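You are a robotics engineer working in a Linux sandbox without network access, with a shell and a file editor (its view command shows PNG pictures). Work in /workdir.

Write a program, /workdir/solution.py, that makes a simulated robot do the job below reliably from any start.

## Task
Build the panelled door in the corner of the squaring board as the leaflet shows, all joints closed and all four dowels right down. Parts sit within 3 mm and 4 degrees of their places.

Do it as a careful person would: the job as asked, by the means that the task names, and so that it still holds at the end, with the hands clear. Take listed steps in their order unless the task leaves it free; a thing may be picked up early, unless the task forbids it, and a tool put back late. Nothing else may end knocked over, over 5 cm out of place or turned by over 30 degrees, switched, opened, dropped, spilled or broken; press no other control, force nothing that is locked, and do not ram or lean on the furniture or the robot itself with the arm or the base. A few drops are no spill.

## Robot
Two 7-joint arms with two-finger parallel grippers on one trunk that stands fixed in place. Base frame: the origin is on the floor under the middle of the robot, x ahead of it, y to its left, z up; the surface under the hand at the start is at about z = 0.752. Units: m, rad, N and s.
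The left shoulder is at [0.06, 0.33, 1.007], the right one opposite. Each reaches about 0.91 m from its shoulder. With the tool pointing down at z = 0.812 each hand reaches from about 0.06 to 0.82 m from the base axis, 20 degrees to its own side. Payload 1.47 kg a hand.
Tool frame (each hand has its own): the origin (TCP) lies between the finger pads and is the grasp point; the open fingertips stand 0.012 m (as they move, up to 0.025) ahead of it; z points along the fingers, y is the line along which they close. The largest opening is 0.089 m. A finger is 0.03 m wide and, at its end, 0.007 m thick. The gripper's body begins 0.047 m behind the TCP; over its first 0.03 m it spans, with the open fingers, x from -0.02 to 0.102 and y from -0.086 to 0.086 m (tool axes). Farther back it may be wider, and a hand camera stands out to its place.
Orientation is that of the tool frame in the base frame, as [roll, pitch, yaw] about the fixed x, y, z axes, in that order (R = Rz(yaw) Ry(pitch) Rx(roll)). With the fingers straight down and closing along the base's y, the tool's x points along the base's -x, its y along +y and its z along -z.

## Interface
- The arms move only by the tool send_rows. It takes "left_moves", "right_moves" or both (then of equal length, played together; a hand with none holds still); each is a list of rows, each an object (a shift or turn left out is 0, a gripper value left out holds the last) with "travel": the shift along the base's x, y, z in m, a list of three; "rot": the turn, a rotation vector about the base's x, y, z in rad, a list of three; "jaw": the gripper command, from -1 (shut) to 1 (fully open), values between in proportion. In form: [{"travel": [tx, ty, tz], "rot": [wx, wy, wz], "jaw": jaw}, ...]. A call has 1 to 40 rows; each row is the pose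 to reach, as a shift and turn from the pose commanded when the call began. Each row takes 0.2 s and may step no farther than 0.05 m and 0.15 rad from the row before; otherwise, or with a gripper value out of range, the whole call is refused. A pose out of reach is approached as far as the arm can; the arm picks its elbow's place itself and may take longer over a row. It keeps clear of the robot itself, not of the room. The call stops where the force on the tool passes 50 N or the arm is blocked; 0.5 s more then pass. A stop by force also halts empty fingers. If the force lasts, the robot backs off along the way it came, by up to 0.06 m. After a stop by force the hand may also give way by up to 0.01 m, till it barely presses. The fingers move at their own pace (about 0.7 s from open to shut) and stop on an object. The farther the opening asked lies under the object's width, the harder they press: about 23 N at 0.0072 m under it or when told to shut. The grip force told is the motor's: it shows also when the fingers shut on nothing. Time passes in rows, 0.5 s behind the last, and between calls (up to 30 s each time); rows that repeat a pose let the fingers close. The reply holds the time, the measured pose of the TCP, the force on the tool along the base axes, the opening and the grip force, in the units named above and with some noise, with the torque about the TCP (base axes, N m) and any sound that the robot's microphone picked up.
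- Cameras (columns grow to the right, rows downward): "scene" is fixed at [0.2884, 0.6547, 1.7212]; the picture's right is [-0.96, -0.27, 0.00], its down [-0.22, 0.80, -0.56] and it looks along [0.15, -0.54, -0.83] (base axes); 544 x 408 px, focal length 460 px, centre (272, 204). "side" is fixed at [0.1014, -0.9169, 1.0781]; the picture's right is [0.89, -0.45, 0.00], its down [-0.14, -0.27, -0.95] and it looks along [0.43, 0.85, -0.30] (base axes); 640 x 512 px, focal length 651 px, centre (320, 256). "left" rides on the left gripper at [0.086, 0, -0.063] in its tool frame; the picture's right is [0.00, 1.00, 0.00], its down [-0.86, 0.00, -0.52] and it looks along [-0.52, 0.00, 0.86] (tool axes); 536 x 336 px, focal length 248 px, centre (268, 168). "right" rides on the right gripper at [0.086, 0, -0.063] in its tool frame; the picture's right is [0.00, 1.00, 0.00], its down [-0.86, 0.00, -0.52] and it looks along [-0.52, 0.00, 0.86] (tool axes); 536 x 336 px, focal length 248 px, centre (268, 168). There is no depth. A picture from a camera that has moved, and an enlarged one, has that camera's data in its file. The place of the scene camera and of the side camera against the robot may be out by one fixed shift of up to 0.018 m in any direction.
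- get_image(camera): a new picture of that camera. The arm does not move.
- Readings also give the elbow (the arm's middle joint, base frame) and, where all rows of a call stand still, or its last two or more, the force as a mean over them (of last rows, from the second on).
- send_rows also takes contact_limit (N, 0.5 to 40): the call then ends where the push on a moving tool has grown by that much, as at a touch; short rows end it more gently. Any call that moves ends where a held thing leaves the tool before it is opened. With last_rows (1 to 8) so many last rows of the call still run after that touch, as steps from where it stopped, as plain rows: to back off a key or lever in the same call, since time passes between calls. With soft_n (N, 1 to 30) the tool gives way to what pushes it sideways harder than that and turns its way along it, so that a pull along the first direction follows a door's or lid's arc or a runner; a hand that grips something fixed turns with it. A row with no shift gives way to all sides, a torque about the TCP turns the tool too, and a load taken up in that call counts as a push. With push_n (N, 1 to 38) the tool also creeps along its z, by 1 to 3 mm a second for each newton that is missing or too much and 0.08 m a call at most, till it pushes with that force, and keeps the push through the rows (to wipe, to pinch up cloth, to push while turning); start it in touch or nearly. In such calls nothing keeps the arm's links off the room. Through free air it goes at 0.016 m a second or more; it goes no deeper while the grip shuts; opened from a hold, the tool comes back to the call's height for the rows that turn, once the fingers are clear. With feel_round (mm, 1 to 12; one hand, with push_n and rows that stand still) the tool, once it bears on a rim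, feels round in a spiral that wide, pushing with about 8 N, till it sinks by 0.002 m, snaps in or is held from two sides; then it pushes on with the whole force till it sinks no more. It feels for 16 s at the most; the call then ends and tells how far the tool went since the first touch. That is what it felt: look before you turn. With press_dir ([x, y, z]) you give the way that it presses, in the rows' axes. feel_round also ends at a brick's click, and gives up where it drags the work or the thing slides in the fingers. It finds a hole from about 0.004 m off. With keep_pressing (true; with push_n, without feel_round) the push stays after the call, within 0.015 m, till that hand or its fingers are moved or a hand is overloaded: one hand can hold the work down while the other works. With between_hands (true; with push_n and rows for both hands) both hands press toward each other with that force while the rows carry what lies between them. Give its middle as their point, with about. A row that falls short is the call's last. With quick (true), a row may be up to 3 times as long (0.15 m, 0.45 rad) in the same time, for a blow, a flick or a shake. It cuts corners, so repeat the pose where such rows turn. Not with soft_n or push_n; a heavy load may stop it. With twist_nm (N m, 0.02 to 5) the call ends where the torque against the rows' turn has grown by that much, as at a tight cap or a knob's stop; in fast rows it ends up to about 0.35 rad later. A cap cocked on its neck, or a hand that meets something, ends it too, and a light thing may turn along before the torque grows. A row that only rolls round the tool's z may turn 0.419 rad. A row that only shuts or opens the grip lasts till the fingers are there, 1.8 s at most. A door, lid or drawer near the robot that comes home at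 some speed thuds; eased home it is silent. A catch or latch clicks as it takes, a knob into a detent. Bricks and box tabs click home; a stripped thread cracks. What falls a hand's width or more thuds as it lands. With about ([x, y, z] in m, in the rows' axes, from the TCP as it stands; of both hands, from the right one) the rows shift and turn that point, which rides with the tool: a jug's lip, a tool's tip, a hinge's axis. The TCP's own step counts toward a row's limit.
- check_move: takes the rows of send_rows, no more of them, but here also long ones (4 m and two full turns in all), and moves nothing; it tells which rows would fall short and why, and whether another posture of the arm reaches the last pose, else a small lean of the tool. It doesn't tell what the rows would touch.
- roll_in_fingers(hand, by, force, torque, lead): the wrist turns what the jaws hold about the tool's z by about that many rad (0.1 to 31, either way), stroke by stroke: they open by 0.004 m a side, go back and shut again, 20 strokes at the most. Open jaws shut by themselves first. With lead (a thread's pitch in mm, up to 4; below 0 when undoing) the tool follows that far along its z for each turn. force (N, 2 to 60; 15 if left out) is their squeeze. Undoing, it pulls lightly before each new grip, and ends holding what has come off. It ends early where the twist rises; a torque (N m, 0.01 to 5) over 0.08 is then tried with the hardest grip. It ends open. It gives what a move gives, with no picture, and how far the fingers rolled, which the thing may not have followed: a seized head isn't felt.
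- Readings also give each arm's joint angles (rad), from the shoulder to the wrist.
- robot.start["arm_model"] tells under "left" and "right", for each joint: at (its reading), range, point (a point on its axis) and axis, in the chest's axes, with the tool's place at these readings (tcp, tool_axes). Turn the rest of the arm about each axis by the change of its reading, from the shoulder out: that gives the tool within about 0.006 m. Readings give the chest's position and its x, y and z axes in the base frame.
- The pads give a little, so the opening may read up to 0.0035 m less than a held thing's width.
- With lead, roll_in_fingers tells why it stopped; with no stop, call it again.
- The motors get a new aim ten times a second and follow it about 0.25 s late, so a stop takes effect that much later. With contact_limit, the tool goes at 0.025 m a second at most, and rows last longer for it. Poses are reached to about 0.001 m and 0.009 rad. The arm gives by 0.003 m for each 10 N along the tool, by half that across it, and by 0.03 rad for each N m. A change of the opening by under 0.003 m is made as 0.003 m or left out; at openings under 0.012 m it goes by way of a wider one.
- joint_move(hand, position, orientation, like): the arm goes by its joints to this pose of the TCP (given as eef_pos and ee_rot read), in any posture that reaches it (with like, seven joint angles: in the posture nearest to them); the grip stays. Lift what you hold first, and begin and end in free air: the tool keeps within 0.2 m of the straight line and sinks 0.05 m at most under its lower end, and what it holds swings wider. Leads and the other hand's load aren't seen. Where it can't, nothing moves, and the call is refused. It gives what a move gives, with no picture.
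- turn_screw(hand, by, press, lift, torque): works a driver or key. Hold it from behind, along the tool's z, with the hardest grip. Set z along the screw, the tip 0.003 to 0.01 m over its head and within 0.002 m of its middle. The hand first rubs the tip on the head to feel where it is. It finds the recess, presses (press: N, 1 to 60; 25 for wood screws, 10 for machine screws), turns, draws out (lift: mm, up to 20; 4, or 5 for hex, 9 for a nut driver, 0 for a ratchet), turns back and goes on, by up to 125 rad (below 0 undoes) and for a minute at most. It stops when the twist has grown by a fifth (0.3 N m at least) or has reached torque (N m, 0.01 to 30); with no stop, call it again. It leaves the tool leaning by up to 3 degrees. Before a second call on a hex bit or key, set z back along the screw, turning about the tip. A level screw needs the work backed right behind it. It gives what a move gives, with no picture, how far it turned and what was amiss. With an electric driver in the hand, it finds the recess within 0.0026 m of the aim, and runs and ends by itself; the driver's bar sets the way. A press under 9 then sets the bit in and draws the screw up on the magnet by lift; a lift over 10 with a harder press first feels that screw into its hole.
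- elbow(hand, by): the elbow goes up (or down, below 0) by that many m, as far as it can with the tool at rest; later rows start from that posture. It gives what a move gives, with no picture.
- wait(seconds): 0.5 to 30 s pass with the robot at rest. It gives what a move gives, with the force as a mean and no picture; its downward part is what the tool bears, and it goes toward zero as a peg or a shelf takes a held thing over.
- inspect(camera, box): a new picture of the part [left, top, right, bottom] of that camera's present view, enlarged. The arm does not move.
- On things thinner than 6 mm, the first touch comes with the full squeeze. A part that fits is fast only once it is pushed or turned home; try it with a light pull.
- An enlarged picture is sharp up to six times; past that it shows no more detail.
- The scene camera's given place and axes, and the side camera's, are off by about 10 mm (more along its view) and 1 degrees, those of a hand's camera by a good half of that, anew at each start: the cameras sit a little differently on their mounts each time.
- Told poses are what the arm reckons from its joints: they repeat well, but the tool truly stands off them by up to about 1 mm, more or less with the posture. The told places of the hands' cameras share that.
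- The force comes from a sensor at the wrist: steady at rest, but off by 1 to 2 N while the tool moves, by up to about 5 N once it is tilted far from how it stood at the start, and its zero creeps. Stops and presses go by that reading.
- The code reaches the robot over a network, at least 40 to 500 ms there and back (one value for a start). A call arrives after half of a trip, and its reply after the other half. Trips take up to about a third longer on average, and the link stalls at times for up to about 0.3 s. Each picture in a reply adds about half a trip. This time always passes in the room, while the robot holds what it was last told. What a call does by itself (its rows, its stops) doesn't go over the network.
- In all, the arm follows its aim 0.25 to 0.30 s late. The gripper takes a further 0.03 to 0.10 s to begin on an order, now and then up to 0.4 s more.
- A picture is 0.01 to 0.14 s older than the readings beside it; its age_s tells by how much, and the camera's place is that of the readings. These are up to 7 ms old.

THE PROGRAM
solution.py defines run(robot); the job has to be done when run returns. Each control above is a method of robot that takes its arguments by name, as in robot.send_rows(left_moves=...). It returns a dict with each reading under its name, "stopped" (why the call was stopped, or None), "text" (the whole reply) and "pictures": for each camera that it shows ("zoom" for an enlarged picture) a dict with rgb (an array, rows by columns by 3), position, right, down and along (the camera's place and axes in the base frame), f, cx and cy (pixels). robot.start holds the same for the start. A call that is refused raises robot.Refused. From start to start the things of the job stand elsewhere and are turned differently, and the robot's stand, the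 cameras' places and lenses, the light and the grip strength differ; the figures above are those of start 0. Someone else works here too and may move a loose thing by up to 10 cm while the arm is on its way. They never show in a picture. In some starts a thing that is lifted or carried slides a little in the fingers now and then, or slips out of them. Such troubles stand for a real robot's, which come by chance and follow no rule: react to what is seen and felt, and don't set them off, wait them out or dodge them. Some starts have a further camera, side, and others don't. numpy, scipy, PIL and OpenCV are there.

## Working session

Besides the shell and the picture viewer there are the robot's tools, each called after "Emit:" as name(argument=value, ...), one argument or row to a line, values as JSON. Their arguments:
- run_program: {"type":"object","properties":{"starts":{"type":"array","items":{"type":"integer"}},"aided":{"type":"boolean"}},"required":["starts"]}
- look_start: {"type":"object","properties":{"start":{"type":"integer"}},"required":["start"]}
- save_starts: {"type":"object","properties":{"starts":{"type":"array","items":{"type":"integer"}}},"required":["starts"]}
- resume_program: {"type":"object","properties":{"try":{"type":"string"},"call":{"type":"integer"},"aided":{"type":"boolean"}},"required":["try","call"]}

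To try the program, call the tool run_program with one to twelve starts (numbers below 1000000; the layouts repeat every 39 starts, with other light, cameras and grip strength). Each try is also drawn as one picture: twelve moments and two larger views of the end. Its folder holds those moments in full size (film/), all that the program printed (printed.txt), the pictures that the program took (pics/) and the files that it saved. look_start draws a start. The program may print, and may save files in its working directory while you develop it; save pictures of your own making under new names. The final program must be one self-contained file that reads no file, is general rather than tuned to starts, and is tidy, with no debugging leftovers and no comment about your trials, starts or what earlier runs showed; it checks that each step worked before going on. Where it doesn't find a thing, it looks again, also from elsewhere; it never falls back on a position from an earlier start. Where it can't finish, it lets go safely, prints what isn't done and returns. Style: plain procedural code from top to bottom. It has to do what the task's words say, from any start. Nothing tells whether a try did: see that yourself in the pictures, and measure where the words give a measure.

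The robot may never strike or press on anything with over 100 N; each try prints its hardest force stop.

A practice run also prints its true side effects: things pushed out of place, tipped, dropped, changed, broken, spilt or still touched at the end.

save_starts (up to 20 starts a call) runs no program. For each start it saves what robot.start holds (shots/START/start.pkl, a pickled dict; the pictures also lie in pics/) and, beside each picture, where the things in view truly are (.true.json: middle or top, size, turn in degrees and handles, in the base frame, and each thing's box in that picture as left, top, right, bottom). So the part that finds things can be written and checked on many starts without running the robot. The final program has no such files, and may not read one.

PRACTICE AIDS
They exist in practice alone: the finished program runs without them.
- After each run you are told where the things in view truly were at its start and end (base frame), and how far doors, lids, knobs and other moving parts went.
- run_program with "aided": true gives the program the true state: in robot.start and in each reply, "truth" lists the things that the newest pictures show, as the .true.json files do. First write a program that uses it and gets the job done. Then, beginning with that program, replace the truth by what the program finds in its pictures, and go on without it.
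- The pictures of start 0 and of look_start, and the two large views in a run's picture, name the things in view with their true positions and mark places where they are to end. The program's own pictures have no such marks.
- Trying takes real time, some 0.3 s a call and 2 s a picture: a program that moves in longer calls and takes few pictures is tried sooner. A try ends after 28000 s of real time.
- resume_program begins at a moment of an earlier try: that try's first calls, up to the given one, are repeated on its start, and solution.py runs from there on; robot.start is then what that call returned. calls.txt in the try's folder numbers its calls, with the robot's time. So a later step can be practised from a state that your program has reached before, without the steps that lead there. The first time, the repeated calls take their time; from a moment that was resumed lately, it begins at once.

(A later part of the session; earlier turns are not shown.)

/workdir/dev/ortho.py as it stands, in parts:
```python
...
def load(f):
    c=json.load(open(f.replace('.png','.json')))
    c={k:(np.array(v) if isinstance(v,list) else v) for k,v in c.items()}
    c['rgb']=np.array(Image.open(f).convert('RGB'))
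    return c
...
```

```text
truly, at the start (base frame, m): door stile middle [0.497, 0.071, 0.75], turned 0.0 degrees; end rail middle [0.426, 0.198, 0.75], turned -90.0 degrees; short muntin middle [0.619, -0.394, 0.75], turned 92.0 degrees; raised panel middle [0.428, -0.404, 0.75], turned -90.0 degrees; raised panel middle [0.344, -0.365, 0.75], turned 104.0 degrees; door stile middle [0.503, 0.135, 0.75], turned 3.0 degrees; end rail middle [0.546, 0.323, 0.75], turned -84.0 degrees; short muntin middle [0.703, -0.342, 0.75], turned 90.0 degrees; raised panel middle [0.5, -0.543, 0.75], turned -87.0 degrees; raised panel middle [0.367, -0.551, 0.75], turned -107.0 degrees; lock rail middle [0.781, -0.458, 0.75], turned 173.0 degrees; walnut dowel middle [0.573, 0.249, 0.771], turned -96.0 degrees; walnut dowel middle [0.617, 0.245, 0.771], turned -96.0 degrees; walnut dowel middle [0.568, 0.206, 0.771], turned -96.0 degrees; walnut dowel middle [0.612, 0.201, 0.771], turned -96.0 degrees; peg holder middle [0.592, 0.225, 0.752], turned -96.0 degrees
truly, at the end (base frame, m): door stile middle [0.497, 0.071, 0.75], turned 0.0 degrees; end rail middle [0.426, 0.198, 0.75], turned -90.0 degrees; short muntin middle [0.619, -0.394, 0.75], turned 92.0 degrees; raised panel middle [0.428, -0.404, 0.75], turned -90.0 degrees; raised panel middle [0.344, -0.365, 0.75], turned 104.0 degrees; door stile middle [0.503, 0.135, 0.75], turned 3.0 degrees; end rail middle [0.546, 0.323, 0.75], turned -84.0 degrees; short muntin middle [0.703, -0.342, 0.75], turned 90.0 degrees; raised panel middle [0.5, -0.543, 0.75], turned -87.0 degrees; raised panel middle [0.367, -0.551, 0.75], turned -107.0 degrees; lock rail middle [0.781, -0.458, 0.75], turned 173.0 degrees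; walnut dowel middle [0.573, 0.249, 0.771], turned -96.0 degrees; walnut dowel middle [0.617, 0.245, 0.771], turned -96.0 degrees; walnut dowel middle [0.568, 0.206, 0.771], turned -96.0 degrees; walnut dowel middle [0.612, 0.201, 0.771], turned -96.0 degrees
1 joint r uvz [315.8 616.2 247.7] err [ 0.3 -0.5 -0.3] [ 0.002 -0.004  0.003]  F [0.3, 0.3, 0.2] w 0.0888 0.1 t 3.4 real 3.9
2 joint l uvz [ 160.1 -304.7  302.1] err [-0.3  0.4 -0.1] [ 0.001  0.001 -0.001]  F [-0.3, 0.3, -0.1] w 0.0888 0.2 t 7.1 real 3.9
3 snap left cam in hand [86.45 -0.5  64.46]
4 joint l uvz [ -34.4 -264.1  299.2] err [ 0.6 -0.2 -0.6] [0.003 0.002 0.002]  F [-0.5, 0.1, 0.0] w 0.0888 0.1 t 9.4 real 2.4
5 snap left cam in hand [ 8.648e+01 -7.000e-02  6.473e+01]
6 joint l uvz [ 26.4  95.9 319.4] err [-0.3 -0.2 -0.4] [ 0.001  0.001 -0.003]  F [-0.4, 0.7, 0.0] w 0.0888 0.2 t 12.0 real 2.3
7 snap left cam in hand [86.59 -0.23 64.5 ]
8 joint l uvz [ 96.2  86.3 201.8] err [-0.1  0.3  0. ] [ 0.004 -0.004  0.   ]  F [0.0, 0.2, -0.1] w 0.0888 0.1 t 15.0 real 2.9
9 snap left cam in hand [85.86  0.35 63.86]
10 joint l uvz [ 77.6 155.7 167. ] err [ 0.1  0.  -0.6] [0.004 0.    0.002]  F [-0.3, 0.1, 0.2] w 0.0888 0.0 t 18.2 real 3.3
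11 snap left cam in hand [85.9  -0.14 64.3 ]
12 joint l uvz [ 96.8 224.8 201.9] err [-0.7  0.   0.1] [-0.    -0.002 -0.   ]  F [0.1, 0.3, 0.1] w 0.0888 0.0 t 21.4 real 2.9
13 snap left cam in hand [86.8  -0.38 64.1 ]
14 joint l uvz [ 315.7 -424.3  247.9] err [ 0.4  0.  -0.1] [0.002 0.    0.   ]  F [-0.1, 0.4, 0.0] w 0.0888 0.1 t 25.3 real 3.7
15 joint r uvz [160.  495.6 302.2] err [-0.2  0.1  0. ] [ 0.001 -0.001  0.004]  F [-0.1, 0.6, 0.7] w 0.0888 0.1 t 27.0 real 2.5
16 snap right cam in hand [87.    0.23 63.09]
17 joint r uvz [-34.  455.1 299. ] err [ 0.2  0.6 -0.8] [ 0.     0.006 -0.002]  F [-0.3, 0.4, 0.0] w 0.0888 0.1 t 29.2 real 2.2
18 snap right cam in hand [86.95 -0.29 63.95]
19 joint r uvz [ 26.4  96.6 319.7] err [-0.3 -0.9 -0.1] [-0.    -0.001  0.003]  F [-0.2, 1.2, 0.8] w 0.0888 0.1 t 32.5 real 3.1
20 snap right cam in hand [87.04  0.55 62.73]
21 joint r uvz [ 96.2  85.9 202.6] err [-0.1  0.7  0.8] [ 0.002  0.002 -0.002]  F [0.5, 0.4, 0.2] w 0.0888 0.1 t 36.8 real 4.2
22 snap right cam in hand [86.33 -0.74 63.23]
23 joint r uvz [ 77.9 155.6 167.8] err [-0.2  0.1  0.2] [ 0.004  0.002 -0.   ]  F [0.0, 0.1, 0.2] w 0.0888 0.1 t 39.9 real 3.0
24 snap right cam in hand [87.17 -0.47 63.58]
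25 joint r uvz [ 96.  225.5 202.1] err [ 0.1 -0.7  0.3] [-0.    -0.005 -0.002]  F [0.4, 0.5, 0.2] w 0.0888 0.1 t 43.1 real 3.1
26 snap right cam in hand [85.5   0.78 63.2 ]
27 joint r uvz [316.1 616.4 248.4] err [ 0.  -0.7  0.4] [ 0.002 -0.003 -0.003]  F [0.0, -0.1, 0.2] w 0.0888 0.0 t 47.4 real 4.6

start 7: the program ran to its end; ended at 50 s after 27 calls; force stops 0; side effects: none; picture: runs/012_start7/film.png
truly, at the start (base frame, m): door stile middle [0.594, 0.216, 0.75], turned -4.0 degrees; end rail middle [0.535, 0.364, 0.75], turned -90.0 degrees; short muntin middle [0.708, -0.249, 0.75], turned -108.0 degrees; raised panel middle [0.552, -0.221, 0.75], turned -89.0 degrees; raised panel middle [0.464, -0.229, 0.75], turned -77.0 degrees; door stile middle [0.579, 0.298, 0.75], turned -2.0 degrees; end rail middle [0.532, 0.506, 0.75], turned 37.0 degrees; short muntin middle [0.576, -0.501, 0.75], turned 9.0 degrees; raised panel middle [0.605, -0.354, 0.75], turned -87.0 degrees; raised panel middle [0.467, -0.366, 0.75], turned -96.0 degrees; lock rail middle [0.869, -0.324, 0.75], turned 104.0 degrees; walnut dowel middle [0.74, 0.441, 0.771], turned -81.0 degrees; walnut dowel middle [0.783, 0.448, 0.771], turned -81.0 degrees; walnut dowel middle [0.747, 0.398, 0.771], turned -81.0 degrees; walnut dowel middle [0.79, 0.405, 0.771], turned -81.0 degrees; peg holder middle [0.765, 0.423, 0.752], turned -81.0 degrees
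truly, at the end (base frame, m): door stile middle [0.594, 0.216, 0.75], turned -4.0 degrees; end rail middle [0.535, 0.364, 0.75], turned -90.0 degrees; short muntin middle [0.708, -0.249, 0.75], turned -108.0 degrees; raised panel middle [0.552, -0.221, 0.75], turned -89.0 degrees; raised panel middle [0.464, -0.229, 0.75], turned -77.0 degrees; door stile middle [0.579, 0.298, 0.75], turned -2.0 degrees; end rail middle [0.532, 0.506, 0.75], turned 37.0 degrees; short muntin middle [0.576, -0.501, 0.75], turned 9.0 degrees; raised panel middle [0.605, -0.354, 0.75], turned -87.0 degrees; raised panel middle [0.467, -0.366, 0.75], turned -96.0 degrees; lock rail middle [0.869, -0.324, 0.75], turned 104.0 degrees; walnut dowel middle [0.74, 0.441, 0.771], turned -81.0 degrees; walnut dowel middle [0.783, 0.448, 0.771], turned -81.0 degrees; walnut dowel middle [0.747, 0.398, 0.771], turned -81.0 degrees; walnut dowel middle [0.79, 0.405, 0.771], turned -81.0 degrees
1 joint r uvz [316.5 615.9 247.5] err [-0.4 -0.2 -0.5] [ 0.004 -0.    -0.002]  F [-0.6, -0.2, -0.5] w 0.0888 0.0 t 3.1 real 3.5
2 joint l uvz [ 160.  -303.9  301.8] err [-0.2 -0.4 -0.4] [0.001 0.003 0.002]  F [0.2, 0.5, 0.1] w 0.0888 0.0 t 7.6 real 4.7
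3 snap left cam in hand [86.69  0.34 63.79]
4 joint l uvz [ -33.1 -265.1  299.9] err [-0.7  0.8  0.1] [-0.    -0.003  0.004]  F [0.0, 0.5, 0.2] w 0.0888 0.2 t 10.6 real 2.6
5 snap left cam in hand [86.93  0.21 64.1 ]
6 joint l uvz [ 26.8  95.2 320.4] err [-0.7  0.5  0.6] [0.001 0.002 0.001]  F [0.2, 0.3, 0.2] w 0.0888 0.0 t 13.2 real 2.3
7 snap left cam in hand [86.86  0.7  63.8 ]
8 joint l uvz [ 95.9  85.3 202.8] err [0.2 1.3 1. ] [-0.005 -0.001  0.002]  F [0.0, 0.1, 0.1] w 0.0888 0.1 t 16.3 real 2.8
9 snap left cam in hand [86.18  0.77 63.83]
10 joint l uvz [ 78.2 156.  167.4] err [-0.5 -0.3 -0.2] [ 0.002 -0.    -0.001]  F [0.1, 0.4, 0.2] w 0.0888 0.1 t 20.3 real 3.4
11 snap left cam in hand [86.6   0.09 64.  ]
12 joint l uvz [ 96.  224.3 202.2] err [0.1 0.5 0.4] [-0.002 -0.004 -0.004]  F [0.0, 0.6, 0.1] w 0.0888 0.0 t 23.5 real 3.0
13 snap left cam in hand [85.83  0.39 63.73]
14 joint l uvz [ 315.1 -424.   248.3] err [ 1.  -0.3  0.3] [-0.002  0.002  0.   ]  F [0.2, 0.2, -0.1] w 0.0888 0.0 t 27.6 real 5.2
15 joint r uvz [159.6 495.  302.2] err [0.2 0.7 0. ] [-0.005  0.003 -0.002]  F [0.1, -0.9, -0.6] w 0.0888 0.1 t 29.1 real 2.8
16 snap right cam in hand [85.94 -0.76 63.6 ]
17 joint r uvz [-33.9 455.3 299.5] err [ 0.1  0.4 -0.3] [ 0.001 -0.001 -0.001]  F [-0.4, -1.5, -0.9] w 0.0888 0.1 t 31.5 real 2.5
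18 snap right cam in hand [85.94 -0.62 63.63]
19 joint r uvz [ 25.8  96.7 319.5] err [ 0.3 -1.  -0.3] [-0.001  0.004 -0.003]  F [0.1, -1.0, -0.9] w 0.0888 0.1 t 34.9 real 3.5
20 snap right cam in hand [85.73 -0.61 63.64]
21 joint r uvz [ 96.3  86.3 201.8] err [-0.2  0.3  0. ] [-0.005 -0.002 -0.002]  F [0.0, -0.1, -0.3] w 0.0888 0.1 t 39.2 real 4.6
22 snap right cam in hand [85.48  0.25 63.43]
23 joint r uvz [ 77.3 155.7 167.4] err [ 0.4  0.  -0.2] [ 0.002  0.002 -0.   ]  F [-0.1, -0.2, -0.6] w 0.0888 0.1 t 42.5 real 3.4
24 snap right cam in hand [85.87 -0.3  63.67]
25 joint r uvz [ 96.3 224.6 202. ] err [-0.2  0.2  0.2] [ 0.004 -0.     0.002]  F [0.3, -0.2, -0.4] w 0.0888 0.1 t 45.7 real 4.4
26 snap right cam in hand [86.85  0.27 62.95]
27 joint r uvz [316.  615.3 248. ] err [0.1 0.4 0. ] [0.004 0.    0.003]  F [0.0, 0.2, -0.5] w 0.0888 0.1 t 50.2 real 5.4

start 8: the program ran to its end; ended at 42 s after 27 calls; force stops 0; side effects: none; picture: runs/012_start8/film.png
truly, at the start (base frame, m): door stile middle [0.565, 0.115, 0.75], turned -2.0 degrees; end rail middle [0.523, 0.28, 0.75], turned -88.0 degrees; short muntin middle [0.648, -0.349, 0.75], turned -87.0 degrees; raised panel middle [0.575, -0.344, 0.75], turned -93.0 degrees; raised panel middle [0.461, -0.375, 0.75], turned 100.0 degrees; door stile middle [0.571, 0.202, 0.75], turned 2.0 degrees; end rail middle [0.549, 0.419, 0.75], turned -47.0 degrees; short muntin middle [0.799, -0.4, 0.75], turned 0.0 degrees; raised panel middle [0.569, -0.463, 0.75], turned -94.0 degrees; raised panel middle [0.534, -0.574, 0.75], turned 174.0 degrees; lock rail middle [0.703, -0.368, 0.75], turned -1.0 degrees; walnut dowel middle [0.67, 0.332, 0.771], turned -84.0 degrees; walnut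 dowel middle [0.714, 0.337, 0.771], turned -84.0 degrees; walnut dowel middle [0.675, 0.289, 0.771], turned -84.0 degrees; walnut dowel middle [0.719, 0.293, 0.771], turned -84.0 degrees; peg holder middle [0.695, 0.313, 0.752], turned -84.0 degrees
truly, at the end (base frame, m): door stile middle [0.565, 0.115, 0.75], turned -2.0 degrees; end rail middle [0.523, 0.28, 0.75], turned -88.0 degrees; short muntin middle [0.648, -0.349, 0.75], turned -87.0 degrees; raised panel middle [0.575, -0.344, 0.75], turned -93.0 degrees; raised panel middle [0.461, -0.375, 0.75], turned 100.0 degrees; door stile middle [0.571, 0.202, 0.75], turned 2.0 degrees; end rail middle [0.549, 0.419, 0.75], turned -47.0 degrees; short muntin middle [0.799, -0.4, 0.75], turned 0.0 degrees; raised panel middle [0.569, -0.463, 0.75], turned -94.0 degrees; raised panel middle [0.534, -0.574, 0.75], turned 174.0 degrees; lock rail middle [0.703, -0.368, 0.75], turned -1.0 degrees; walnut dowel middle [0.67, 0.332, 0.771], turned -84.0 degrees; walnut dowel middle [0.714, 0.337, 0.771], turned -84.0 degrees; walnut dowel middle [0.675, 0.289, 0.771], turned -84.0 degrees; walnut dowel middle [0.719, 0.293, 0.771], turned -84.0 degrees
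1 joint r uvz [316.6 616.2 247.9] err [-0.5 -0.5 -0.1] [ 0.002 -0.    -0.003]  F [0.1, 0.4, 0.1] w 0.0888 0.1 t 3.2 real 3.6
2 joint l uvz [ 159.6 -304.8  301.7] err [ 0.2  0.5 -0.5] [-0.003 -0.     0.002]  F [0.0, -0.5, -0.6] w 0.0888 0.1 t 6.8 real 4.0
3 snap left cam in hand [86.66  0.17 63.75]
4 joint l uvz [ -34.2 -264.   299.1] err [ 0.4 -0.3 -0.7] [0.001 0.002 0.003]  F [0.5, -0.6, -0.2] w 0.0888 0.1 t 8.7 real 1.8
5 snap left cam in hand [86.78  0.72 64.43]
6 joint l uvz [ 26.1  95.9 319.9] err [ 0.  -0.2  0.1] [ 0.003  0.001 -0.001]  F [0.1, -1.1, -0.2] w 0.0888 0.0 t 10.8 real 2.0
7 snap left cam in hand [86.65  0.35 63.65]
8 joint l uvz [ 96.1  86.7 201.5] err [ 0.  -0.1 -0.3] [ 0.002 -0.002  0.005]  F [0.2, -0.2, -0.1] w 0.0888 0.0 t 13.3 real 2.5
9 snap left cam in hand [86.73 -0.15 64.13]
10 joint l uvz [ 77.9 155.8 167.3] err [-0.2 -0.1 -0.3] [ 0.004 -0.    -0.002]  F [0.0, -0.1, -0.1] w 0.0888 0.1 t 16.1 real 2.5
11 snap left cam in hand [86.1  0.6 64.1]
12 joint l uvz [ 96.2 225.  201. ] err [-0.1 -0.2 -0.8] [ 0.002 -0.    -0.005]  F [0.1, 0.2, -0.1] w 0.0888 0.0 t 18.8 real 2.6
13 snap left cam in hand [85.97  0.37 64.17]
14 joint l uvz [ 315.  -424.5  248.8] err [1.1 0.2 0.8] [ 0.002  0.002 -0.   ]  F [0.0, 0.0, -0.6] w 0.0888 0.1 t 22.3 real 3.6
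15 joint r uvz [159.8 495.9 302. ] err [-0.  -0.2 -0.2] [-0.001  0.005 -0.001]  F [0.4, -1.1, -1.1] w 0.0888 0.1 t 23.7 real 1.4
16 snap right cam in hand [86.75 -0.3  63.43]
17 joint r uvz [-33.7 456.2 299.4] err [-0.1 -0.5 -0.4] [ 0.001 -0.001 -0.001]  F [0.0, -0.6, -1.6] w 0.0888 0.1 t 26.2 real 3.4
18 snap right cam in hand [86.47 -0.42 62.96]
19 joint r uvz [ 26.2  95.9 319.9] err [-0.1 -0.2  0.1] [ 0.001 -0.001  0.001]  F [0.1, -0.8, -1.4] w 0.0888 0.0 t 28.3 real 2.2
20 snap right cam in hand [86.63 -0.6  63.22]
21 joint r uvz [ 96.   86.5 202.4] err [0.1 0.1 0.6] [-0.002  0.002 -0.002]  F [0.1, -0.4, -0.4] w 0.0888 0.0 t 32.2 real 4.6
22 snap right cam in hand [86.17  0.35 62.67]
23 joint r uvz [ 77.2 155.2 167.5] err [ 0.5  0.5 -0.1] [-0.002  0.002 -0.001]  F [0.2, 0.0, -0.6] w 0.0888 0.1 t 35.0 real 3.2
24 snap right cam in hand [86.28 -0.71 62.67]
25 joint r uvz [ 96.5 224.6 202.2] err [-0.4  0.2  0.4] [ 0.     0.002 -0.001]  F [-0.3, 0.0, -0.5] w 0.0888 0.1 t 37.9 real 2.9
26 snap right cam in hand [87.   0.1 62.8]
27 joint r uvz [316.2 615.3 248.3] err [-0.1  0.4  0.3] [ 0.002 -0.005  0.002]  F [0.1, -0.1, -0.6] w 0.0888 0.1 t 41.8 real 4.6

start 9: the program ran to its end; ended at 42 s after 27 calls; force stops 0; side effects: none; picture: runs/012_start9/film.png
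truly, at the start (base frame, m): door stile middle [0.467, 0.256, 0.75], turned 9.0 degrees; end rail middle [0.43, 0.353, 0.75], turned -80.0 degrees; short muntin middle [0.741, -0.397, 0.75], turned 162.0 degrees; raised panel middle [0.524, -0.239, 0.75], turned -94.0 degrees; raised panel middle [0.416, -0.258, 0.75], turned 74.0 degrees; door stile middle [0.717, 0.343, 0.75], turned -94.0 degrees; end rail middle [0.417, 0.476, 0.75], turned 108.0 degrees; short muntin middle [0.562, -0.409, 0.75], turned -81.0 degrees; raised panel middle [0.476, -0.406, 0.75], turned 88.0 degrees; raised panel middle [0.461, -0.52, 0.75], turned 5.0 degrees; lock rail middle [0.656, -0.241, 0.75], turned -33.0 degrees; walnut dowel middle [0.57, 0.452, 0.771], turned -83.0 degrees; walnut dowel middle [0.613, 0.457, 0.771], turned -83.0 degrees; walnut dowel middle [0.575, 0.408, 0.771], turned -83.0 degrees; walnut dowel middle [0.619, 0.414, 0.771], turned -83.0 degrees; peg holder middle [0.594, 0.433, 0.752], turned -83.0 degrees
truly, at the end (base frame, m): door stile middle [0.467, 0.256, 0.75], turned 9.0 degrees; end rail middle [0.43, 0.353, 0.75], turned -80.0 degrees; short muntin middle [0.741, -0.397, 0.75], turned 162.0 degrees; raised panel middle [0.524, -0.239, 0.75], turned -94.0 degrees; raised panel middle [0.416, -0.258, 0.75], turned 74.0 degrees; door stile middle [0.717, 0.343, 0.75], turned -94.0 degrees; end rail middle [0.417, 0.476, 0.75], turned 108.0 degrees; short muntin middle [0.562, -0.409, 0.75], turned -81.0 degrees; raised panel middle [0.476, -0.406, 0.75], turned 88.0 degrees; raised panel middle [0.461, -0.52, 0.75], turned 5.0 degrees; lock rail middle [0.656, -0.241, 0.75], turned -33.0 degrees; walnut dowel middle [0.57, 0.452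, 0.771], turned -83.0 degrees; walnut dowel middle [0.613, 0.457, 0.771], turned -83.0 degrees; walnut dowel middle [0.575, 0.408, 0.771], turned -83.0 degrees; walnut dowel middle [0.619, 0.414, 0.771], turned -83.0 degrees; peg holder middle [0.594, 0.433, 0.752], turned -83.0 degrees
1 joint r uvz [316.4 616.4 247.8] err [-0.3 -0.7 -0.2] [ 0.005 -0.002  0.   ]  F [0.1, 0.2, 0.2] w 0.089 0.1 t 3.3 real 3.5
2 joint l uvz [ 160.  -304.5  301.6] err [-0.2  0.2 -0.6] [-0.001 -0.     0.004]  F [-0.5, 0.3, 0.3] w 0.089 0.0 t 6.5 real 3.8
3 snap left cam in hand [87.32 -0.56 64.43]
4 joint l uvz [ -33.3 -265.   299.6] err [-0.5  0.7 -0.2] [-0.004  0.001 -0.002]  F [-0.2, 0.1, 0.5] w 0.089 0.1 t 9.3 real 2.3
5 snap left cam in hand [86.93 -0.59 63.71]
6 joint l uvz [ 27.   95.4 319.7] err [-0.9  0.3 -0.1] [ 0.001  0.002 -0.002]  F [-0.2, 0.0, 0.5] w 0.089 0.0 t 11.5 real 2.2
7 snap left cam in hand [87.31 -0.17 63.77]
8 joint l uvz [ 95.9  86.2 202.2] err [0.2 0.4 0.4] [ 0.002 -0.004 -0.002]  F [0.2, 0.0, 0.0] w 0.089 0.1 t 14.2 real 2.4
9 snap left cam in hand [85.93 -0.58 64.13]
10 joint l uvz [ 78.  155.  167.4] err [-0.3  0.7 -0.2] [ 0.002 -0.    -0.002]  F [0.2, 0.1, -0.1] w 0.089 0.2 t 17.2 real 2.9
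11 snap left cam in hand [86.7  -0.42 64.  ]
12 joint l uvz [ 96.3 223.9 201.4] err [-0.2  0.9 -0.4] [0.002 0.    0.002]  F [0.0, 0.3, -0.2] w 0.089 0.1 t 20.0 real 3.1
13 snap left cam in hand [86.57  0.42 64.67]
14 joint l uvz [ 316.6 -425.4  248.1] err [-0.5  1.1  0.1] [ 0.004 -0.002  0.007]  F [-0.1, -0.3, 0.5] w 0.089 0.0 t 23.0 real 3.1
15 joint r uvz [160.1 495.8 302.2] err [-0.3 -0.1  0. ] [ 0.001  0.002 -0.001]  F [0.4, 0.4, 0.4] w 0.089 0.2 t 24.6 real 2.6
16 snap right cam in hand [85.95  0.7  63.65]
17 joint r uvz [-33.7 455.2 299.8] err [-0.1  0.5  0. ] [-0.     0.006 -0.   ]  F [0.5, 0.1, 0.6] w 0.089 0.1 t 26.5 real 2.1
18 snap right cam in hand [86.51  0.57 63.39]
19 joint r uvz [ 26.2  95.4 319.5] err [-0.1  0.3 -0.3] [-0.003 -0.001  0.001]  F [0.6, 0.4, 1.0] w 0.089 0.0 t 29.0 real 2.4
20 snap right cam in hand [86.03  0.55 63.58]
21 joint r uvz [ 96.2  86.9 201.7] err [-0.1 -0.3 -0.1] [-0.004 -0.004  0.001]  F [0.1, 0.2, 0.3] w 0.089 0.0 t 32.2 real 3.7
22 snap right cam in hand [87.05  0.17 63.45]
23 joint r uvz [ 77.6 155.7 168.1] err [0.1 0.  0.5] [0.002 0.002 0.002]  F [0.1, 0.2, 0.3] w 0.089 0.0 t 35.1 real 3.2
24 snap right cam in hand [85.68  0.63 62.87]
25 joint r uvz [ 96.2 224.8 202.5] err [-0.1  0.   0.7] [-0.    -0.002 -0.003]  F [0.1, 0.2, 0.4] w 0.089 0.1 t 38.0 real 3.3
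26 snap right cam in hand [85.4  -0.33 63.3 ]
27 joint r uvz [316.3 615.7 247.6] err [-0.2  0.  -0.4] [ 0.001 -0.004  0.003]  F [-0.1, 0.2, 0.3] w 0.089 0.0 t 42.1 real 4.9

start 10: the program ran to its end; ended at 46 s after 27 calls; force stops 0; side effects: none; picture: runs/012_start10/film.png
truly, at the start (base frame, m): door stile middle [0.495, 0.058, 0.75], turned 2.0 degrees; end rail middle [0.42, 0.22, 0.75], turned -90.0 degrees; short muntin middle [0.681, -0.421, 0.75], turned 101.0 degrees; raised panel middle [0.551, -0.45, 0.75], turned -178.0 degrees; raised panel middle [0.392, -0.392, 0.75], turned 117.0 degrees; door stile middle [0.522, 0.136, 0.75], turned 175.0 degrees; end rail middle [0.459, 0.358, 0.75], turned 136.0 degrees; short muntin middle [0.534, -0.366, 0.75], turned 16.0 degrees; raised panel middle [0.503, -0.642, 0.75], turned -116.0 degrees; raised panel middle [0.375, -0.558, 0.75], turned -17.0 degrees; lock rail middle [0.71, -0.55, 0.75], turned 90.0 degrees; walnut dowel middle [0.653, 0.292, 0.771], turned -122.0 degrees; walnut dowel middle [0.69, 0.268, 0.771], turned -122.0 degrees; walnut dowel middle [0.629, 0.255, 0.771], turned -122.0 degrees; walnut dowel middle [0.667, 0.231, 0.771], turned -122.0 degrees; peg holder middle [0.66, 0.262, 0.752], turned -122.0 degrees
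truly, at the end (base frame, m): door stile middle [0.495, 0.058, 0.75], turned 2.0 degrees; end rail middle [0.42, 0.22, 0.75], turned -90.0 degrees; short muntin middle [0.681, -0.421, 0.75], turned 101.0 degrees; raised panel middle [0.551, -0.45, 0.75], turned -178.0 degrees; raised panel middle [0.392, -0.392, 0.75], turned 117.0 degrees; door stile middle [0.522, 0.136, 0.75], turned 175.0 degrees; end rail middle [0.459, 0.358, 0.75], turned 136.0 degrees; short muntin middle [0.534, -0.366, 0.75], turned 16.0 degrees; raised panel middle [0.503, -0.642, 0.75], turned -116.0 degrees; raised panel middle [0.375, -0.558, 0.75], turned -17.0 degrees; lock rail middle [0.71, -0.55, 0.75], turned 90.0 degrees; walnut dowel middle [0.653, 0.292, 0.771], turned -122.0 degrees; walnut dowel middle [0.69, 0.268, 0.771], turned -122.0 degrees; walnut dowel middle [0.629, 0.255, 0.771], turned -122.0 degrees; walnut dowel middle [0.667, 0.231, 0.771], turned -122.0 degrees
1 joint r uvz [316.3 616.  247.9] err [-0.2 -0.3 -0.1] [ 0.004  0.001 -0.002]  F [0.0, 0.2, 0.0] w 0.0887 0.0 t 3.1 real 3.9
2 joint l uvz [ 160.1 -304.5  302. ] err [-0.3  0.2 -0.2] [-0.001 -0.     0.002]  F [0.0, -0.1, 0.3] w 0.0887 0.1 t 6.7 real 3.8
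3 snap left cam in hand [86.56 -0.64 64.24]
4 joint l uvz [ -33.1 -265.9  300.5] err [-0.7  1.6  0.7] [-0.001  0.003  0.001]  F [-0.3, 0.1, -0.1] w 0.0887 0.0 t 9.3 real 3.0
5 snap left cam in hand [86.37 -0.28 64.14]
6 joint l uvz [ 26.3  94.8 319. ] err [-0.2  0.9 -0.8] [-0.001  0.001 -0.001]  F [-0.3, -0.1, -0.1] w 0.0887 0.0 t 12.3 real 3.0
7 snap left cam in hand [86.26 -0.1  64.35]
8 joint l uvz [ 95.9  86.5 201.7] err [ 0.2  0.1 -0.1] [-0.     0.002  0.001]  F [-0.3, 0.1, -0.1] w 0.0887 0.1 t 15.7 real 3.7
9 snap left cam in hand [85.9  0.3 63.9]
10 joint l uvz [ 77.6 156.1 167.9] err [ 0.1 -0.4  0.3] [ 0.002  0.004 -0.   ]  F [-0.1, 0.1, -0.6] w 0.0887 0.0 t 18.6 real 2.9
11 snap left cam in hand [85.64  0.4  64.14]
12 joint l uvz [ 96.2 224.8 201.8] err [-0.1  0.   0. ] [-0.002  0.002 -0.003]  F [-0.1, -0.1, -0.1] w 0.0887 0.1 t 21.4 real 3.6
13 snap left cam in hand [86.63 -0.43 64.23]
14 joint l uvz [ 315.6 -424.6  247.7] err [ 0.5  0.3 -0.3] [-0.002 -0.001 -0.   ]  F [-0.1, 0.0, 0.0] w 0.0887 0.1 t 25.1 real 4.5
15 joint r uvz [159.4 495.8 302.9] err [ 0.4 -0.1  0.7] [-0.005  0.003 -0.002]  F [-0.5, -0.4, 0.1] w 0.0887 0.1 t 26.5 real 2.2
16 snap right cam in hand [85.95  0.75 62.71]
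17 joint r uvz [-33.1 455.9 299.4] err [-0.7 -0.2 -0.4] [-0.005  0.001 -0.003]  F [-0.6, -0.5, 0.2] w 0.0887 0.1 t 29.1 real 2.8
18 snap right cam in hand [86.84 -0.15 63.18]
19 joint r uvz [ 26.3  96.7 320.2] err [-0.2 -1.   0.4] [-0.003  0.003 -0.002]  F [-0.6, -0.5, 0.0] w 0.0887 0.0 t 32.1 real 3.1
20 snap right cam in hand [86.72  0.47 62.78]
21 joint r uvz [ 96.2  87.3 201.7] err [-0.1 -0.7 -0.1] [ 0.003 -0.002  0.002]  F [0.0, -0.1, -0.1] w 0.0887 0.0 t 35.2 real 2.8
22 snap right cam in hand [86.39 -0.89 63.04]
23 joint r uvz [ 77.3 155.9 167.3] err [ 0.4 -0.2 -0.3] [-0.001 -0.     0.002]  F [0.1, 0.1, 0.1] w 0.0887 0.2 t 38.8 real 3.1
24 snap right cam in hand [86.8   0.19 63.4 ]
25 joint r uvz [ 96.3 224.8 202.1] err [-0.2  0.   0.3] [ 0.    -0.004  0.001]  F [0.0, 0.1, 0.0] w 0.0887 0.0 t 41.7 real 2.9
26 snap right cam in hand [85.9   0.76 63.5 ]
27 joint r uvz [316.7 615.3 248.2] err [-0.6  0.4  0.2] [ 0.004 -0.003  0.002]  F [0.1, -0.2, 0.1] w 0.0887 0.1 t 45.7 real 4.2

start 11: the program ran to its end; ended at 42 s after 27 calls; force stops 0; side effects: none; picture: runs/012_start11/film.png
truly, at the start (base frame, m): door stile middle [0.585, 0.197, 0.75], turned 21.0 degrees; end rail middle [0.506, 0.328, 0.75], turned -89.0 degrees; short muntin middle [0.652, -0.285, 0.75], turned -99.0 degrees; raised panel middle [0.582, -0.278, 0.75], turned -90.0 degrees; raised panel middle [0.465, -0.267, 0.75], turned 2.0 degrees; door stile middle [0.64, 0.501, 0.75], turned 9.0 degrees; end rail middle [0.549, 0.396, 0.75], turned -97.0 degrees; short muntin middle [0.711, -0.496, 0.75], turned 61.0 degrees; raised panel middle [0.558, -0.423, 0.75], turned -90.0 degrees; raised panel middle [0.459, -0.404, 0.75], turned 5.0 degrees; lock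 rail middle [0.766, -0.323, 0.75], turned 177.0 degrees; walnut dowel middle [0.686, 0.397, 0.771], turned -98.0 degrees; walnut dowel middle [0.729, 0.392, 0.771], turned -98.0 degrees; walnut dowel middle [0.68, 0.354, 0.771], turned -98.0 degrees; walnut dowel middle [0.723, 0.348, 0.771], turned -98.0 degrees; peg holder middle [0.705, 0.373, 0.752], turned -98.0 degrees
truly, at the end (base frame, m): door stile middle [0.585, 0.197, 0.75], turned 21.0 degrees; end rail middle [0.506, 0.328, 0.75], turned -89.0 degrees; short muntin middle [0.652, -0.285, 0.75], turned -99.0 degrees; raised panel middle [0.582, -0.278, 0.75], turned -90.0 degrees; raised panel middle [0.465, -0.267, 0.75], turned 2.0 degrees; door stile middle [0.64, 0.501, 0.75], turned 9.0 degrees; end rail middle [0.549, 0.396, 0.75], turned -97.0 degrees; short muntin middle [0.711, -0.496, 0.75], turned 61.0 degrees; raised panel middle [0.558, -0.423, 0.75], turned -90.0 degrees; raised panel middle [0.459, -0.404, 0.75], turned 5.0 degrees; lock rail middle [0.766, -0.323, 0.75], turned 177.0 degrees; walnut dowel middle [0.686, 0.397, 0.771], turned -98.0 degrees; walnut dowel middle [0.729, 0.392, 0.771], turned -98.0 degrees; walnut dowel middle [0.68, 0.354, 0.771], turned -98.0 degrees; walnut dowel middle [0.723, 0.348, 0.771], turned -98.0 degrees
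1 joint r uvz [316.3 615.6 247.7] err [-0.2  0.1 -0.3] [-0.002 -0.004 -0.003]  F [-0.4, 0.2, -0.4] w 0.0888 0.1 t 3.0 real 3.5
2 joint l uvz [ 160.1 -304.2  301.8] err [-0.3 -0.1 -0.4] [-0.001 -0.     0.001]  F [0.1, 0.2, 0.8] w 0.0888 0.1 t 6.5 real 4.4
3 snap left cam in hand [87.02 -0.3  63.58]
4 joint l uvz [ -34.3 -263.9  298.6] err [ 0.5 -0.4 -1.2] [ 0.003  0.001 -0.001]  F [0.0, 0.0, 0.2] w 0.0888 0.1 t 8.2 real 1.6
5 snap left cam in hand [87.01 -0.14 64.25]
6 joint l uvz [ 26.3  94.5 320.9] err [-0.2  1.2  1.1] [-0.003 -0.005 -0.002]  F [-0.1, -0.1, 0.2] w 0.0888 0.1 t 11.1 real 2.7
7 snap left cam in hand [86.88 -0.13 62.87]
8 joint l uvz [ 96.3  86.9 202.1] err [-0.2 -0.3  0.3] [ 0.002 -0.001  0.   ]  F [-0.4, 0.1, 0.4] w 0.0888 0.0 t 14.4 real 3.1
9 snap left cam in hand [85.93 -0.56 63.73]
10 joint l uvz [ 77.9 155.9 167.3] err [-0.2 -0.2 -0.3] [ 0.002  0.002 -0.002]  F [-0.1, 0.2, -0.2] w 0.0888 0.1 t 17.1 real 2.6
11 snap left cam in hand [86.57 -0.42 63.87]
12 joint l uvz [ 96.3 225.4 201.2] err [-0.2 -0.6 -0.6] [-0.002  0.001 -0.   ]  F [-0.1, 0.4, 0.1] w 0.0888 0.1 t 19.8 real 3.0
13 snap left cam in hand [86.23  0.58 64.03]
14 joint l uvz [ 317.  -424.7  248.3] err [-0.9  0.4  0.3] [0. 0. 0.]  F [0.2, 0.4, 0.2] w 0.0888 0.0 t 22.5 real 3.0
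15 joint r uvz [159.9 495.4 302.2] err [-0.1  0.3  0. ] [-0.003  0.005 -0.004]  F [0.0, 0.1, 0.6] w 0.0888 0.1 t 23.8 real 1.9
16 snap right cam in hand [86.03  0.57 63.78]
17 joint r uvz [-34.  455.4 298.8] err [ 0.2  0.3 -1. ] [-0.001  0.006 -0.003]  F [-0.2, 0.0, 0.5] w 0.0888 0.1 t 25.5 real 1.9
18 snap right cam in hand [85.92  0.48 63.97]
19 joint r uvz [ 26.2  96.2 319.8] err [-0.1 -0.5  0. ] [-0.001  0.001  0.001]  F [0.3, -0.3, 0.8] w 0.0888 0.1 t 28.4 real 2.9
20 snap right cam in hand [86.02  0.22 63.56]
21 joint r uvz [ 96.2  86.3 202.1] err [-0.1  0.3  0.3] [-0.003  0.002  0.   ]  F [-0.3, 0.0, -0.4] w 0.0888 0.0 t 32.2 real 4.4
22 snap right cam in hand [86.51  0.38 63.16]
23 joint r uvz [ 77.9 155.6 167.6] err [-0.2  0.1  0. ] [ 0.004  0.004 -0.   ]  F [-0.8, 0.3, -0.1] w 0.0888 0.0 t 34.9 real 3.4
24 snap right cam in hand [85.65  0.33 63.74]
25 joint r uvz [ 96.1 224.6 201.6] err [ 0.   0.2 -0.2] [ 0.002 -0.002 -0.003]  F [-0.1, 0.1, -0.1] w 0.0888 0.1 t 37.6 real 3.3
26 snap right cam in hand [85.88 -0.62 63.37]
27 joint r uvz [316.5 615.9 248.4] err [-0.4 -0.2  0.4] [ 0.002 -0.004 -0.002]  F [-0.1, 0.4, -0.3] w 0.0888 0.0 t 41.5 real 5.1

start 13: the program ran to its end; ended at 46 s after 27 calls; force stops 0; side effects: none; picture: runs/012_start13/film.png
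truly, at the start (base frame, m): door stile middle [0.639, 0.226, 0.75], turned -4.0 degrees; end rail middle [0.535, 0.364, 0.75], turned -90.0 degrees; short muntin middle [0.644, -0.231, 0.75], turned -88.0 degrees; raised panel middle [0.57, -0.225, 0.75], turned -83.0 degrees; raised panel middle [0.473, -0.289, 0.75], turned -105.0 degrees; door stile middle [0.608, 0.304, 0.75], turned 0.0 degrees; end rail middle [0.525, 0.522, 0.75], turned 180.0 degrees; short muntin middle [0.848, -0.306, 0.75], turned 55.0 degrees; raised panel middle [0.622, -0.383, 0.75], turned -93.0 degrees; raised panel middle [0.543, -0.506, 0.75], turned 161.0 degrees; lock rail middle [0.706, -0.262, 0.75], turned 6.0 degrees; walnut dowel middle [0.718, 0.41, 0.771], turned -87.0 degrees; walnut dowel middle [0.762, 0.412, 0.771], turned -87.0 degrees; walnut dowel middle [0.72, 0.366, 0.771], turned -87.0 degrees; walnut dowel middle [0.764, 0.368, 0.771], turned -87.0 degrees
truly, at the end (base frame, m): door stile middle [0.639, 0.226, 0.75], turned -4.0 degrees; end rail middle [0.535, 0.364, 0.75], turned -90.0 degrees; short muntin middle [0.644, -0.231, 0.75], turned -88.0 degrees; raised panel middle [0.57, -0.225, 0.75], turned -83.0 degrees; raised panel middle [0.473, -0.289, 0.75], turned -105.0 degrees; door stile middle [0.608, 0.304, 0.75], turned 0.0 degrees; end rail middle [0.525, 0.522, 0.75], turned 180.0 degrees; short muntin middle [0.848, -0.306, 0.75], turned 55.0 degrees; raised panel middle [0.622, -0.383, 0.75], turned -93.0 degrees; raised panel middle [0.543, -0.506, 0.75], turned 161.0 degrees; lock rail middle [0.706, -0.262, 0.75], turned 6.0 degrees; walnut dowel middle [0.718, 0.41, 0.771], turned -87.0 degrees; walnut dowel middle [0.762,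 0.412, 0.771], turned -87.0 degrees; walnut dowel middle [0.72, 0.366, 0.771], turned -87.0 degrees; walnut dowel middle [0.764, 0.368, 0.771], turned -87.0 degrees
1 joint r uvz [316.1 615.9 248. ] err [ 0.  -0.2  0. ] [ 0.005  0.002 -0.003]  F [-0.2, 0.3, 0.4] w 0.0888 0.1 t 3.0 real 3.7
2 joint l uvz [ 159.9 -303.8  302.1] err [-0.1 -0.5 -0.1] [-0.001  0.003  0.001]  F [-1.4, 1.0, -0.3] w 0.0888 0.1 t 6.8 real 4.6
3 snap left cam in hand [87.28 -0.   63.62]
4 joint l uvz [ -34.1 -263.9  299.6] err [ 0.3 -0.4 -0.2] [-0.     0.006  0.001]  F [-1.5, 1.4, -0.1] w 0.0888 0.1 t 8.7 real 2.1
5 snap left cam in hand [86.96 -0.17 64.75]
6 joint l uvz [ 26.   94.7 319.6] err [ 0.1  1.  -0.2] [ 0.    -0.001  0.   ]  F [-1.7, 1.0, -0.4] w 0.0888 0.0 t 11.8 real 2.9
7 snap left cam in hand [87.06  0.13 63.54]
8 joint l uvz [ 96.   86.9 202.3] err [ 0.1 -0.3  0.5] [-0.002  0.004  0.   ]  F [0.2, 0.1, 0.1] w 0.0888 0.0 t 15.4 real 4.6
9 snap left cam in hand [86.17 -0.49 63.97]
10 joint l uvz [ 77.4 155.9 167.6] err [ 0.3 -0.2  0. ] [ 0.002  0.003 -0.004]  F [-0.2, 0.2, 0.0] w 0.0888 0.2 t 18.4 real 3.3
11 snap left cam in hand [ 8.651e+01 -5.000e-02  6.416e+01]
12 joint l uvz [ 96.6 224.8 201.5] err [-0.5  0.  -0.3] [-0.    -0.001 -0.005]  F [0.0, 0.0, 0.2] w 0.0888 0.1 t 21.4 real 3.0
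13 snap left cam in hand [86.2   0.69 64.  ]
14 joint l uvz [ 316.7 -424.1  248.2] err [-0.6 -0.2  0.2] [ 0.    -0.002 -0.002]  F [0.1, -0.2, 0.0] w 0.0888 0.0 t 24.4 real 3.6
15 joint r uvz [159.5 495.1 302.4] err [0.3 0.6 0.2] [-0.001  0.001  0.001]  F [-0.1, 0.0, 0.3] w 0.0888 0.0 t 25.9 real 2.3
16 snap right cam in hand [85.17  0.1  63.42]
17 joint r uvz [-33.5 456.  299.9] err [-0.3 -0.3  0.1] [-0.001  0.003 -0.003]  F [-0.1, -0.3, 0.4] w 0.0888 0.0 t 28.7 real 2.7
18 snap right cam in hand [85.58 -0.22 63.8 ]
19 joint r uvz [ 26.2  96.4 319.4] err [-0.1 -0.7 -0.4] [-0.001  0.004 -0.003]  F [-0.3, 0.0, 0.3] w 0.0888 0.0 t 31.7 real 2.6
20 snap right cam in hand [85.81  0.38 63.6 ]
21 joint r uvz [ 95.3  87.4 201.8] err [ 0.8 -0.8  0. ] [ 0.    -0.001  0.002]  F [0.0, 0.3, 0.1] w 0.0888 0.1 t 35.0 real 3.3
22 snap right cam in hand [86.9   0.47 63.2 ]
23 joint r uvz [ 77.7 156.  167.1] err [-0.  -0.3 -0.5] [0.001 0.002 0.005]  F [0.0, -0.1, 0.0] w 0.0888 0.1 t 38.7 real 3.5
24 snap right cam in hand [85.98  0.41 63.47]
25 joint r uvz [ 96.2 224.6 202. ] err [-0.1  0.2  0.2] [ 0.003  0.001 -0.   ]  F [-0.1, 0.1, 0.6] w 0.0888 0.0 t 41.6 real 3.1
26 snap right cam in hand [86.01 -0.32 63.36]
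27 joint r uvz [316.6 615.8 247.6] err [-0.5 -0.1 -0.4] [ 0.004 -0.003  0.   ]  F [0.1, -0.2, 0.3] w 0.0888 0.2 t 45.9 real 4.2
```

```bash
cd /workdir; ls runs; grep -c REFUSED runs/*/printed.txt; cut -c1-150 runs/012_start1/printed.txt; ls -l --time-style=full-iso runs/*/printed.txt | tail -12
```

```text
002_start0
003_start0
004_start0
005_start0
006_start0
007_start0
008_start0
009_start0
010_start0
011_start0
012_start1
012_start10
012_start11
012_start13
012_start2
012_start3
012_start4
012_start5
012_start6
012_start7
012_start8
012_start9
runs/002_start0/printed.txt:0
runs/003_start0/printed.txt:0
runs/004_start0/printed.txt:0
runs/005_start0/printed.txt:0
runs/006_start0/printed.txt:0
runs/007_start0/printed.txt:0
runs/008_start0/printed.txt:0
runs/009_start0/printed.txt:0
runs/010_start0/printed.txt:0
runs/011_start0/printed.txt:0
runs/012_start1/printed.txt:0
runs/012_start10/printed.txt:0
runs/012_start11/printed.txt:0
runs/012_start13/printed.txt:0
runs/012_start2/printed.txt:0
runs/012_start3/printed.txt:0
runs/012_start4/printed.txt:0
runs/012_start5/printed.txt:0
runs/012_start6/printed.txt:0
runs/012_start7/printed.txt:0
runs/012_start8/printed.txt:0
runs/012_start9/printed.txt:0
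1 joint r uvz [316.3 616.  248.4] err [-0.2 -0.3  0.4] [ 0.002 -0.002 -0.004]  F [0.1, 0.0, -0.4] w 0.0889 0.1 t 3.3 real 3.4
2 joint l uvz [ 159.9 -304.   301.7] err [-0.1 -0.3 -0.5] [-0.001  0.002  0.003]  F [0.3, -0.2, -0.2] w 0.0889 0.1 t 6.8 real 3.6
3 snap left cam in hand [ 8.724e+01 -1.000e-02  6.403e+01]
4 joint l uvz [ -33.5 -264.1  300. ] err [-0.3 -0.2  0.2] [0.001 0.003 0.001]  F [0.4, -0.5, -0.1] w 0.0889 0.1 t 9.9 real 2.9
5 snap left cam in hand [86.94  0.5  63.92]
6 joint l uvz [ 25.9  95.1 320.1] err [0.2 0.6 0.3] [-0.     0.003 -0.002]  F [0.5, -0.1, -0.2] w 0.0889 0.0 t 13.4 real 3.4
7 snap left cam in hand [87.02  0.36 63.87]
8 joint l uvz [ 96.2  86.6 202.3] err [-0.1  0.   0.5] [-0.004 -0.004  0.   ]  F [0.2, -0.5, -0.3] w 0.0889 0.1 t 17.3 real 3.2
9 snap left cam in hand [86.14 -0.65 64.04]
10 joint l uvz [ 77.1 156.3 167.8] err [ 0.6 -0.6  0.2] [0.001 0.002 0.002]  F [0.8, -0.4, 0.1] w 0.0889 0.1 t 20.7 real 3.1
11 snap left cam in hand [86.27  0.27 64.67]
12 joint l uvz [ 96.2 225.1 202.2] err [-0.1 -0.3  0.4] [ 0.     0.001 -0.   ]  F [0.2, -0.2, -0.3] w 0.0889 0.0 t 24.0 real 3.1
13 snap left cam in hand [85.7   0.78 64.  ]
14 joint l uvz [ 316.5 -424.4  247.8] err [-0.4  0.1 -0.2] [-0.004 -0.     0.002]  F [0.1, -0.3, 0.0] w 0.0889 0.1 t 27.5 real 3.1
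15 joint r uvz [159.9 495.5 302.1] err [-0.1  0.2 -0.1] [ 0.001  0.001 -0.001]  F [-0.2, -0.1, 0.1] w 0.0889 0.0 t 29.3 real 2.5
16 snap right cam in hand [85.75 -0.1  63.69]
17 joint r uvz [-33.8 454.8 299.5] err [-0.   0.9 -0.3] [-0.001  0.003 -0.003]  F [-0.3, 0.1, 0.3] w 0.0889 0.1 t 31.6 real 2.2
18 snap right cam in hand [85.77 -0.62 63.92]
19 joint r uvz [ 26.2  95.6 319.6] err [-0.1  0.1 -0.2] [-0.001  0.003  0.002]  F [-0.2, 0.0, 0.0] w 0.0889 0.0 t 34.2 real 2.6
20 snap right cam in hand [ 8.550e+01 -2.000e-02  6.385e+01]
21 joint r uvz [ 96.2  86.4 201.8] err [-0.1  0.2  0. ] [ 0.002 -0.004  0.   ]  F [-0.1, -0.1, 0.0] w 0.0889 0.0 t 37.9 real 3.5
22 snap right cam in hand [86.03  0.86 63.23]
23 joint r uvz [ 77.7 156.  167.4] err [-0.  -0.3 -0.2] [0.002 0.    0.   ]  F [-0.1, 0.0, -0.1] w 0.0889 0.1 t 41.2 real 3.2
24 snap right cam in hand [85.4  0.6 63.6]
25 joint r uvz [ 95.9 225.  202.3] err [ 0.2 -0.2  0.5] [-0.002 -0.002 -0.002]  F [0.1, 0.2, 0.0] w 0.0889 0.0 t 44.5 real 3.0
26 snap right cam in hand [86.03 -1.01 62.93]
27 joint r uvz [316.4 615.3 248.1] err [-0.3  0.4  0.1] [-0.002 -0.003 -0.   ]  F [0.3, -0.1, 0.1] w 0.0889 0.0 t 49.1 real 4.4
-rw-r--r-- 1 agent agent  2485 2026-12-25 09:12:10.442383567 +0000 runs/012_start1/printed.txt
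-rw-r--r-- 1 agent agent  2468 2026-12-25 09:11:19.246381803 +0000 runs/012_start10/printed.txt
-rw-r--r-- 1 agent agent  2454 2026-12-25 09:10:38.330380393 +0000 runs/012_start11/printed.txt
-rw-r--r-- 1 agent agent  2473 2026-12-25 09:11:26.970382069 +0000 runs/012_start13/printed.txt
-rw-r--r-- 1 agent agent  2457 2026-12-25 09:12:08.546383502 +0000 runs/012_start2/printed.txt
-rw-r--r-- 1 agent agent  2487 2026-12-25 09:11:17.318381737 +0000 runs/012_start3/printed.txt
-rw-r--r-- 1 agent agent  2484 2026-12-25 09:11:18.022381761 +0000 runs/012_start4/printed.txt
-rw-r--r-- 1 agent agent  2487 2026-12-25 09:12:11.350383599 +0000 runs/012_start5/printed.txt
-rw-r--r-- 1 agent agent  2465 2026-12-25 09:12:16.242383767 +0000 runs/012_start6/printed.txt
-rw-r--r-- 1 agent agent  2447 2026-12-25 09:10:46.882380688 +0000 runs/012_start7/printed.txt
-rw-r--r-- 1 agent agent  2458 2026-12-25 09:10:36.826380341 +0000 runs/012_start8/printed.txt
-rw-r--r-- 1 agent agent  2429 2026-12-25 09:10:37.418380361 +0000 runs/012_start9/printed.txt
```

```bash
cd /workdir; python3 - <<'E'
import pickle,numpy as np
from PIL import Image
rows=[]
for n in (1,3,6,7,10,13):
    sh=pickle.load(open(f'runs/012_start{n}/shots.pkl','rb'))
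    rows.append(np.hstack([sh[i][2]['rgb'] for i in (1,2,7,9)]))
im=Image.fromarray(np.vstack(rows));im.resize((im.size[0]*4//5,im.size[1]*4//5),Image.LANCZOS).save('pics/m0.png')
for n in (1,2,3,4,5,6,7,8,9,10,11,13):
    sh=pickle.load(open(f'runs/012_start{n}/shots.pkl','rb'))
    print(n,sh[0][2]['f'],sh[6][2]['f'],sh[0][2]['cx'],set((t['name'],*t['centre'],t['yaw'],*t['size']) for s in sh for t in s[3] if t['name']=='leaflet'))
E
```

```text
1 247.9 247.9 268.0 {('leaflet', 0.965, -0.151, 0.873, -103.0, 0.42, 0.193, 0.265)}
2 247.9 247.9 268.0 {('leaflet', 0.872, -0.018, 0.873, -89.0, 0.42, 0.193, 0.265)}
3 247.9 247.9 268.0 {('leaflet', 0.943, -0.012, 0.873, -98.0, 0.42, 0.193, 0.265)}
4 247.9 247.9 268.0 {('leaflet', 0.921, 0.068, 0.873, -90.0, 0.42, 0.193, 0.265)}
5 247.9 247.9 268.0 {('leaflet', 0.866, 0.043, 0.873, -92.0, 0.42, 0.193, 0.265)}
6 247.9 247.9 268.0 {('leaflet', 0.822, -0.034, 0.873, -72.0, 0.42, 0.193, 0.265)}
7 247.9 247.9 268.0 {('leaflet', 0.95, 0.055, 0.873, -102.0, 0.42, 0.193, 0.265)}
8 247.9 247.9 268.0 {('leaflet', 0.892, 0.01, 0.873, -93.0, 0.42, 0.193, 0.265)}
9 247.9 247.9 268.0 {('leaflet', 0.874, -0.011, 0.873, -91.0, 0.42, 0.193, 0.265)}
10 247.9 247.9 268.0 {('leaflet', 0.828, -0.111, 0.873, -84.0, 0.42, 0.193, 0.265)}
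11 247.9 247.9 268.0 {('leaflet', 0.95, -0.025, 0.873, -103.0, 0.42, 0.193, 0.265)}
13 247.9 247.9 268.0 {('leaflet', 0.924, 0.09, 0.873, -85.0, 0.42, 0.193, 0.265)}
```

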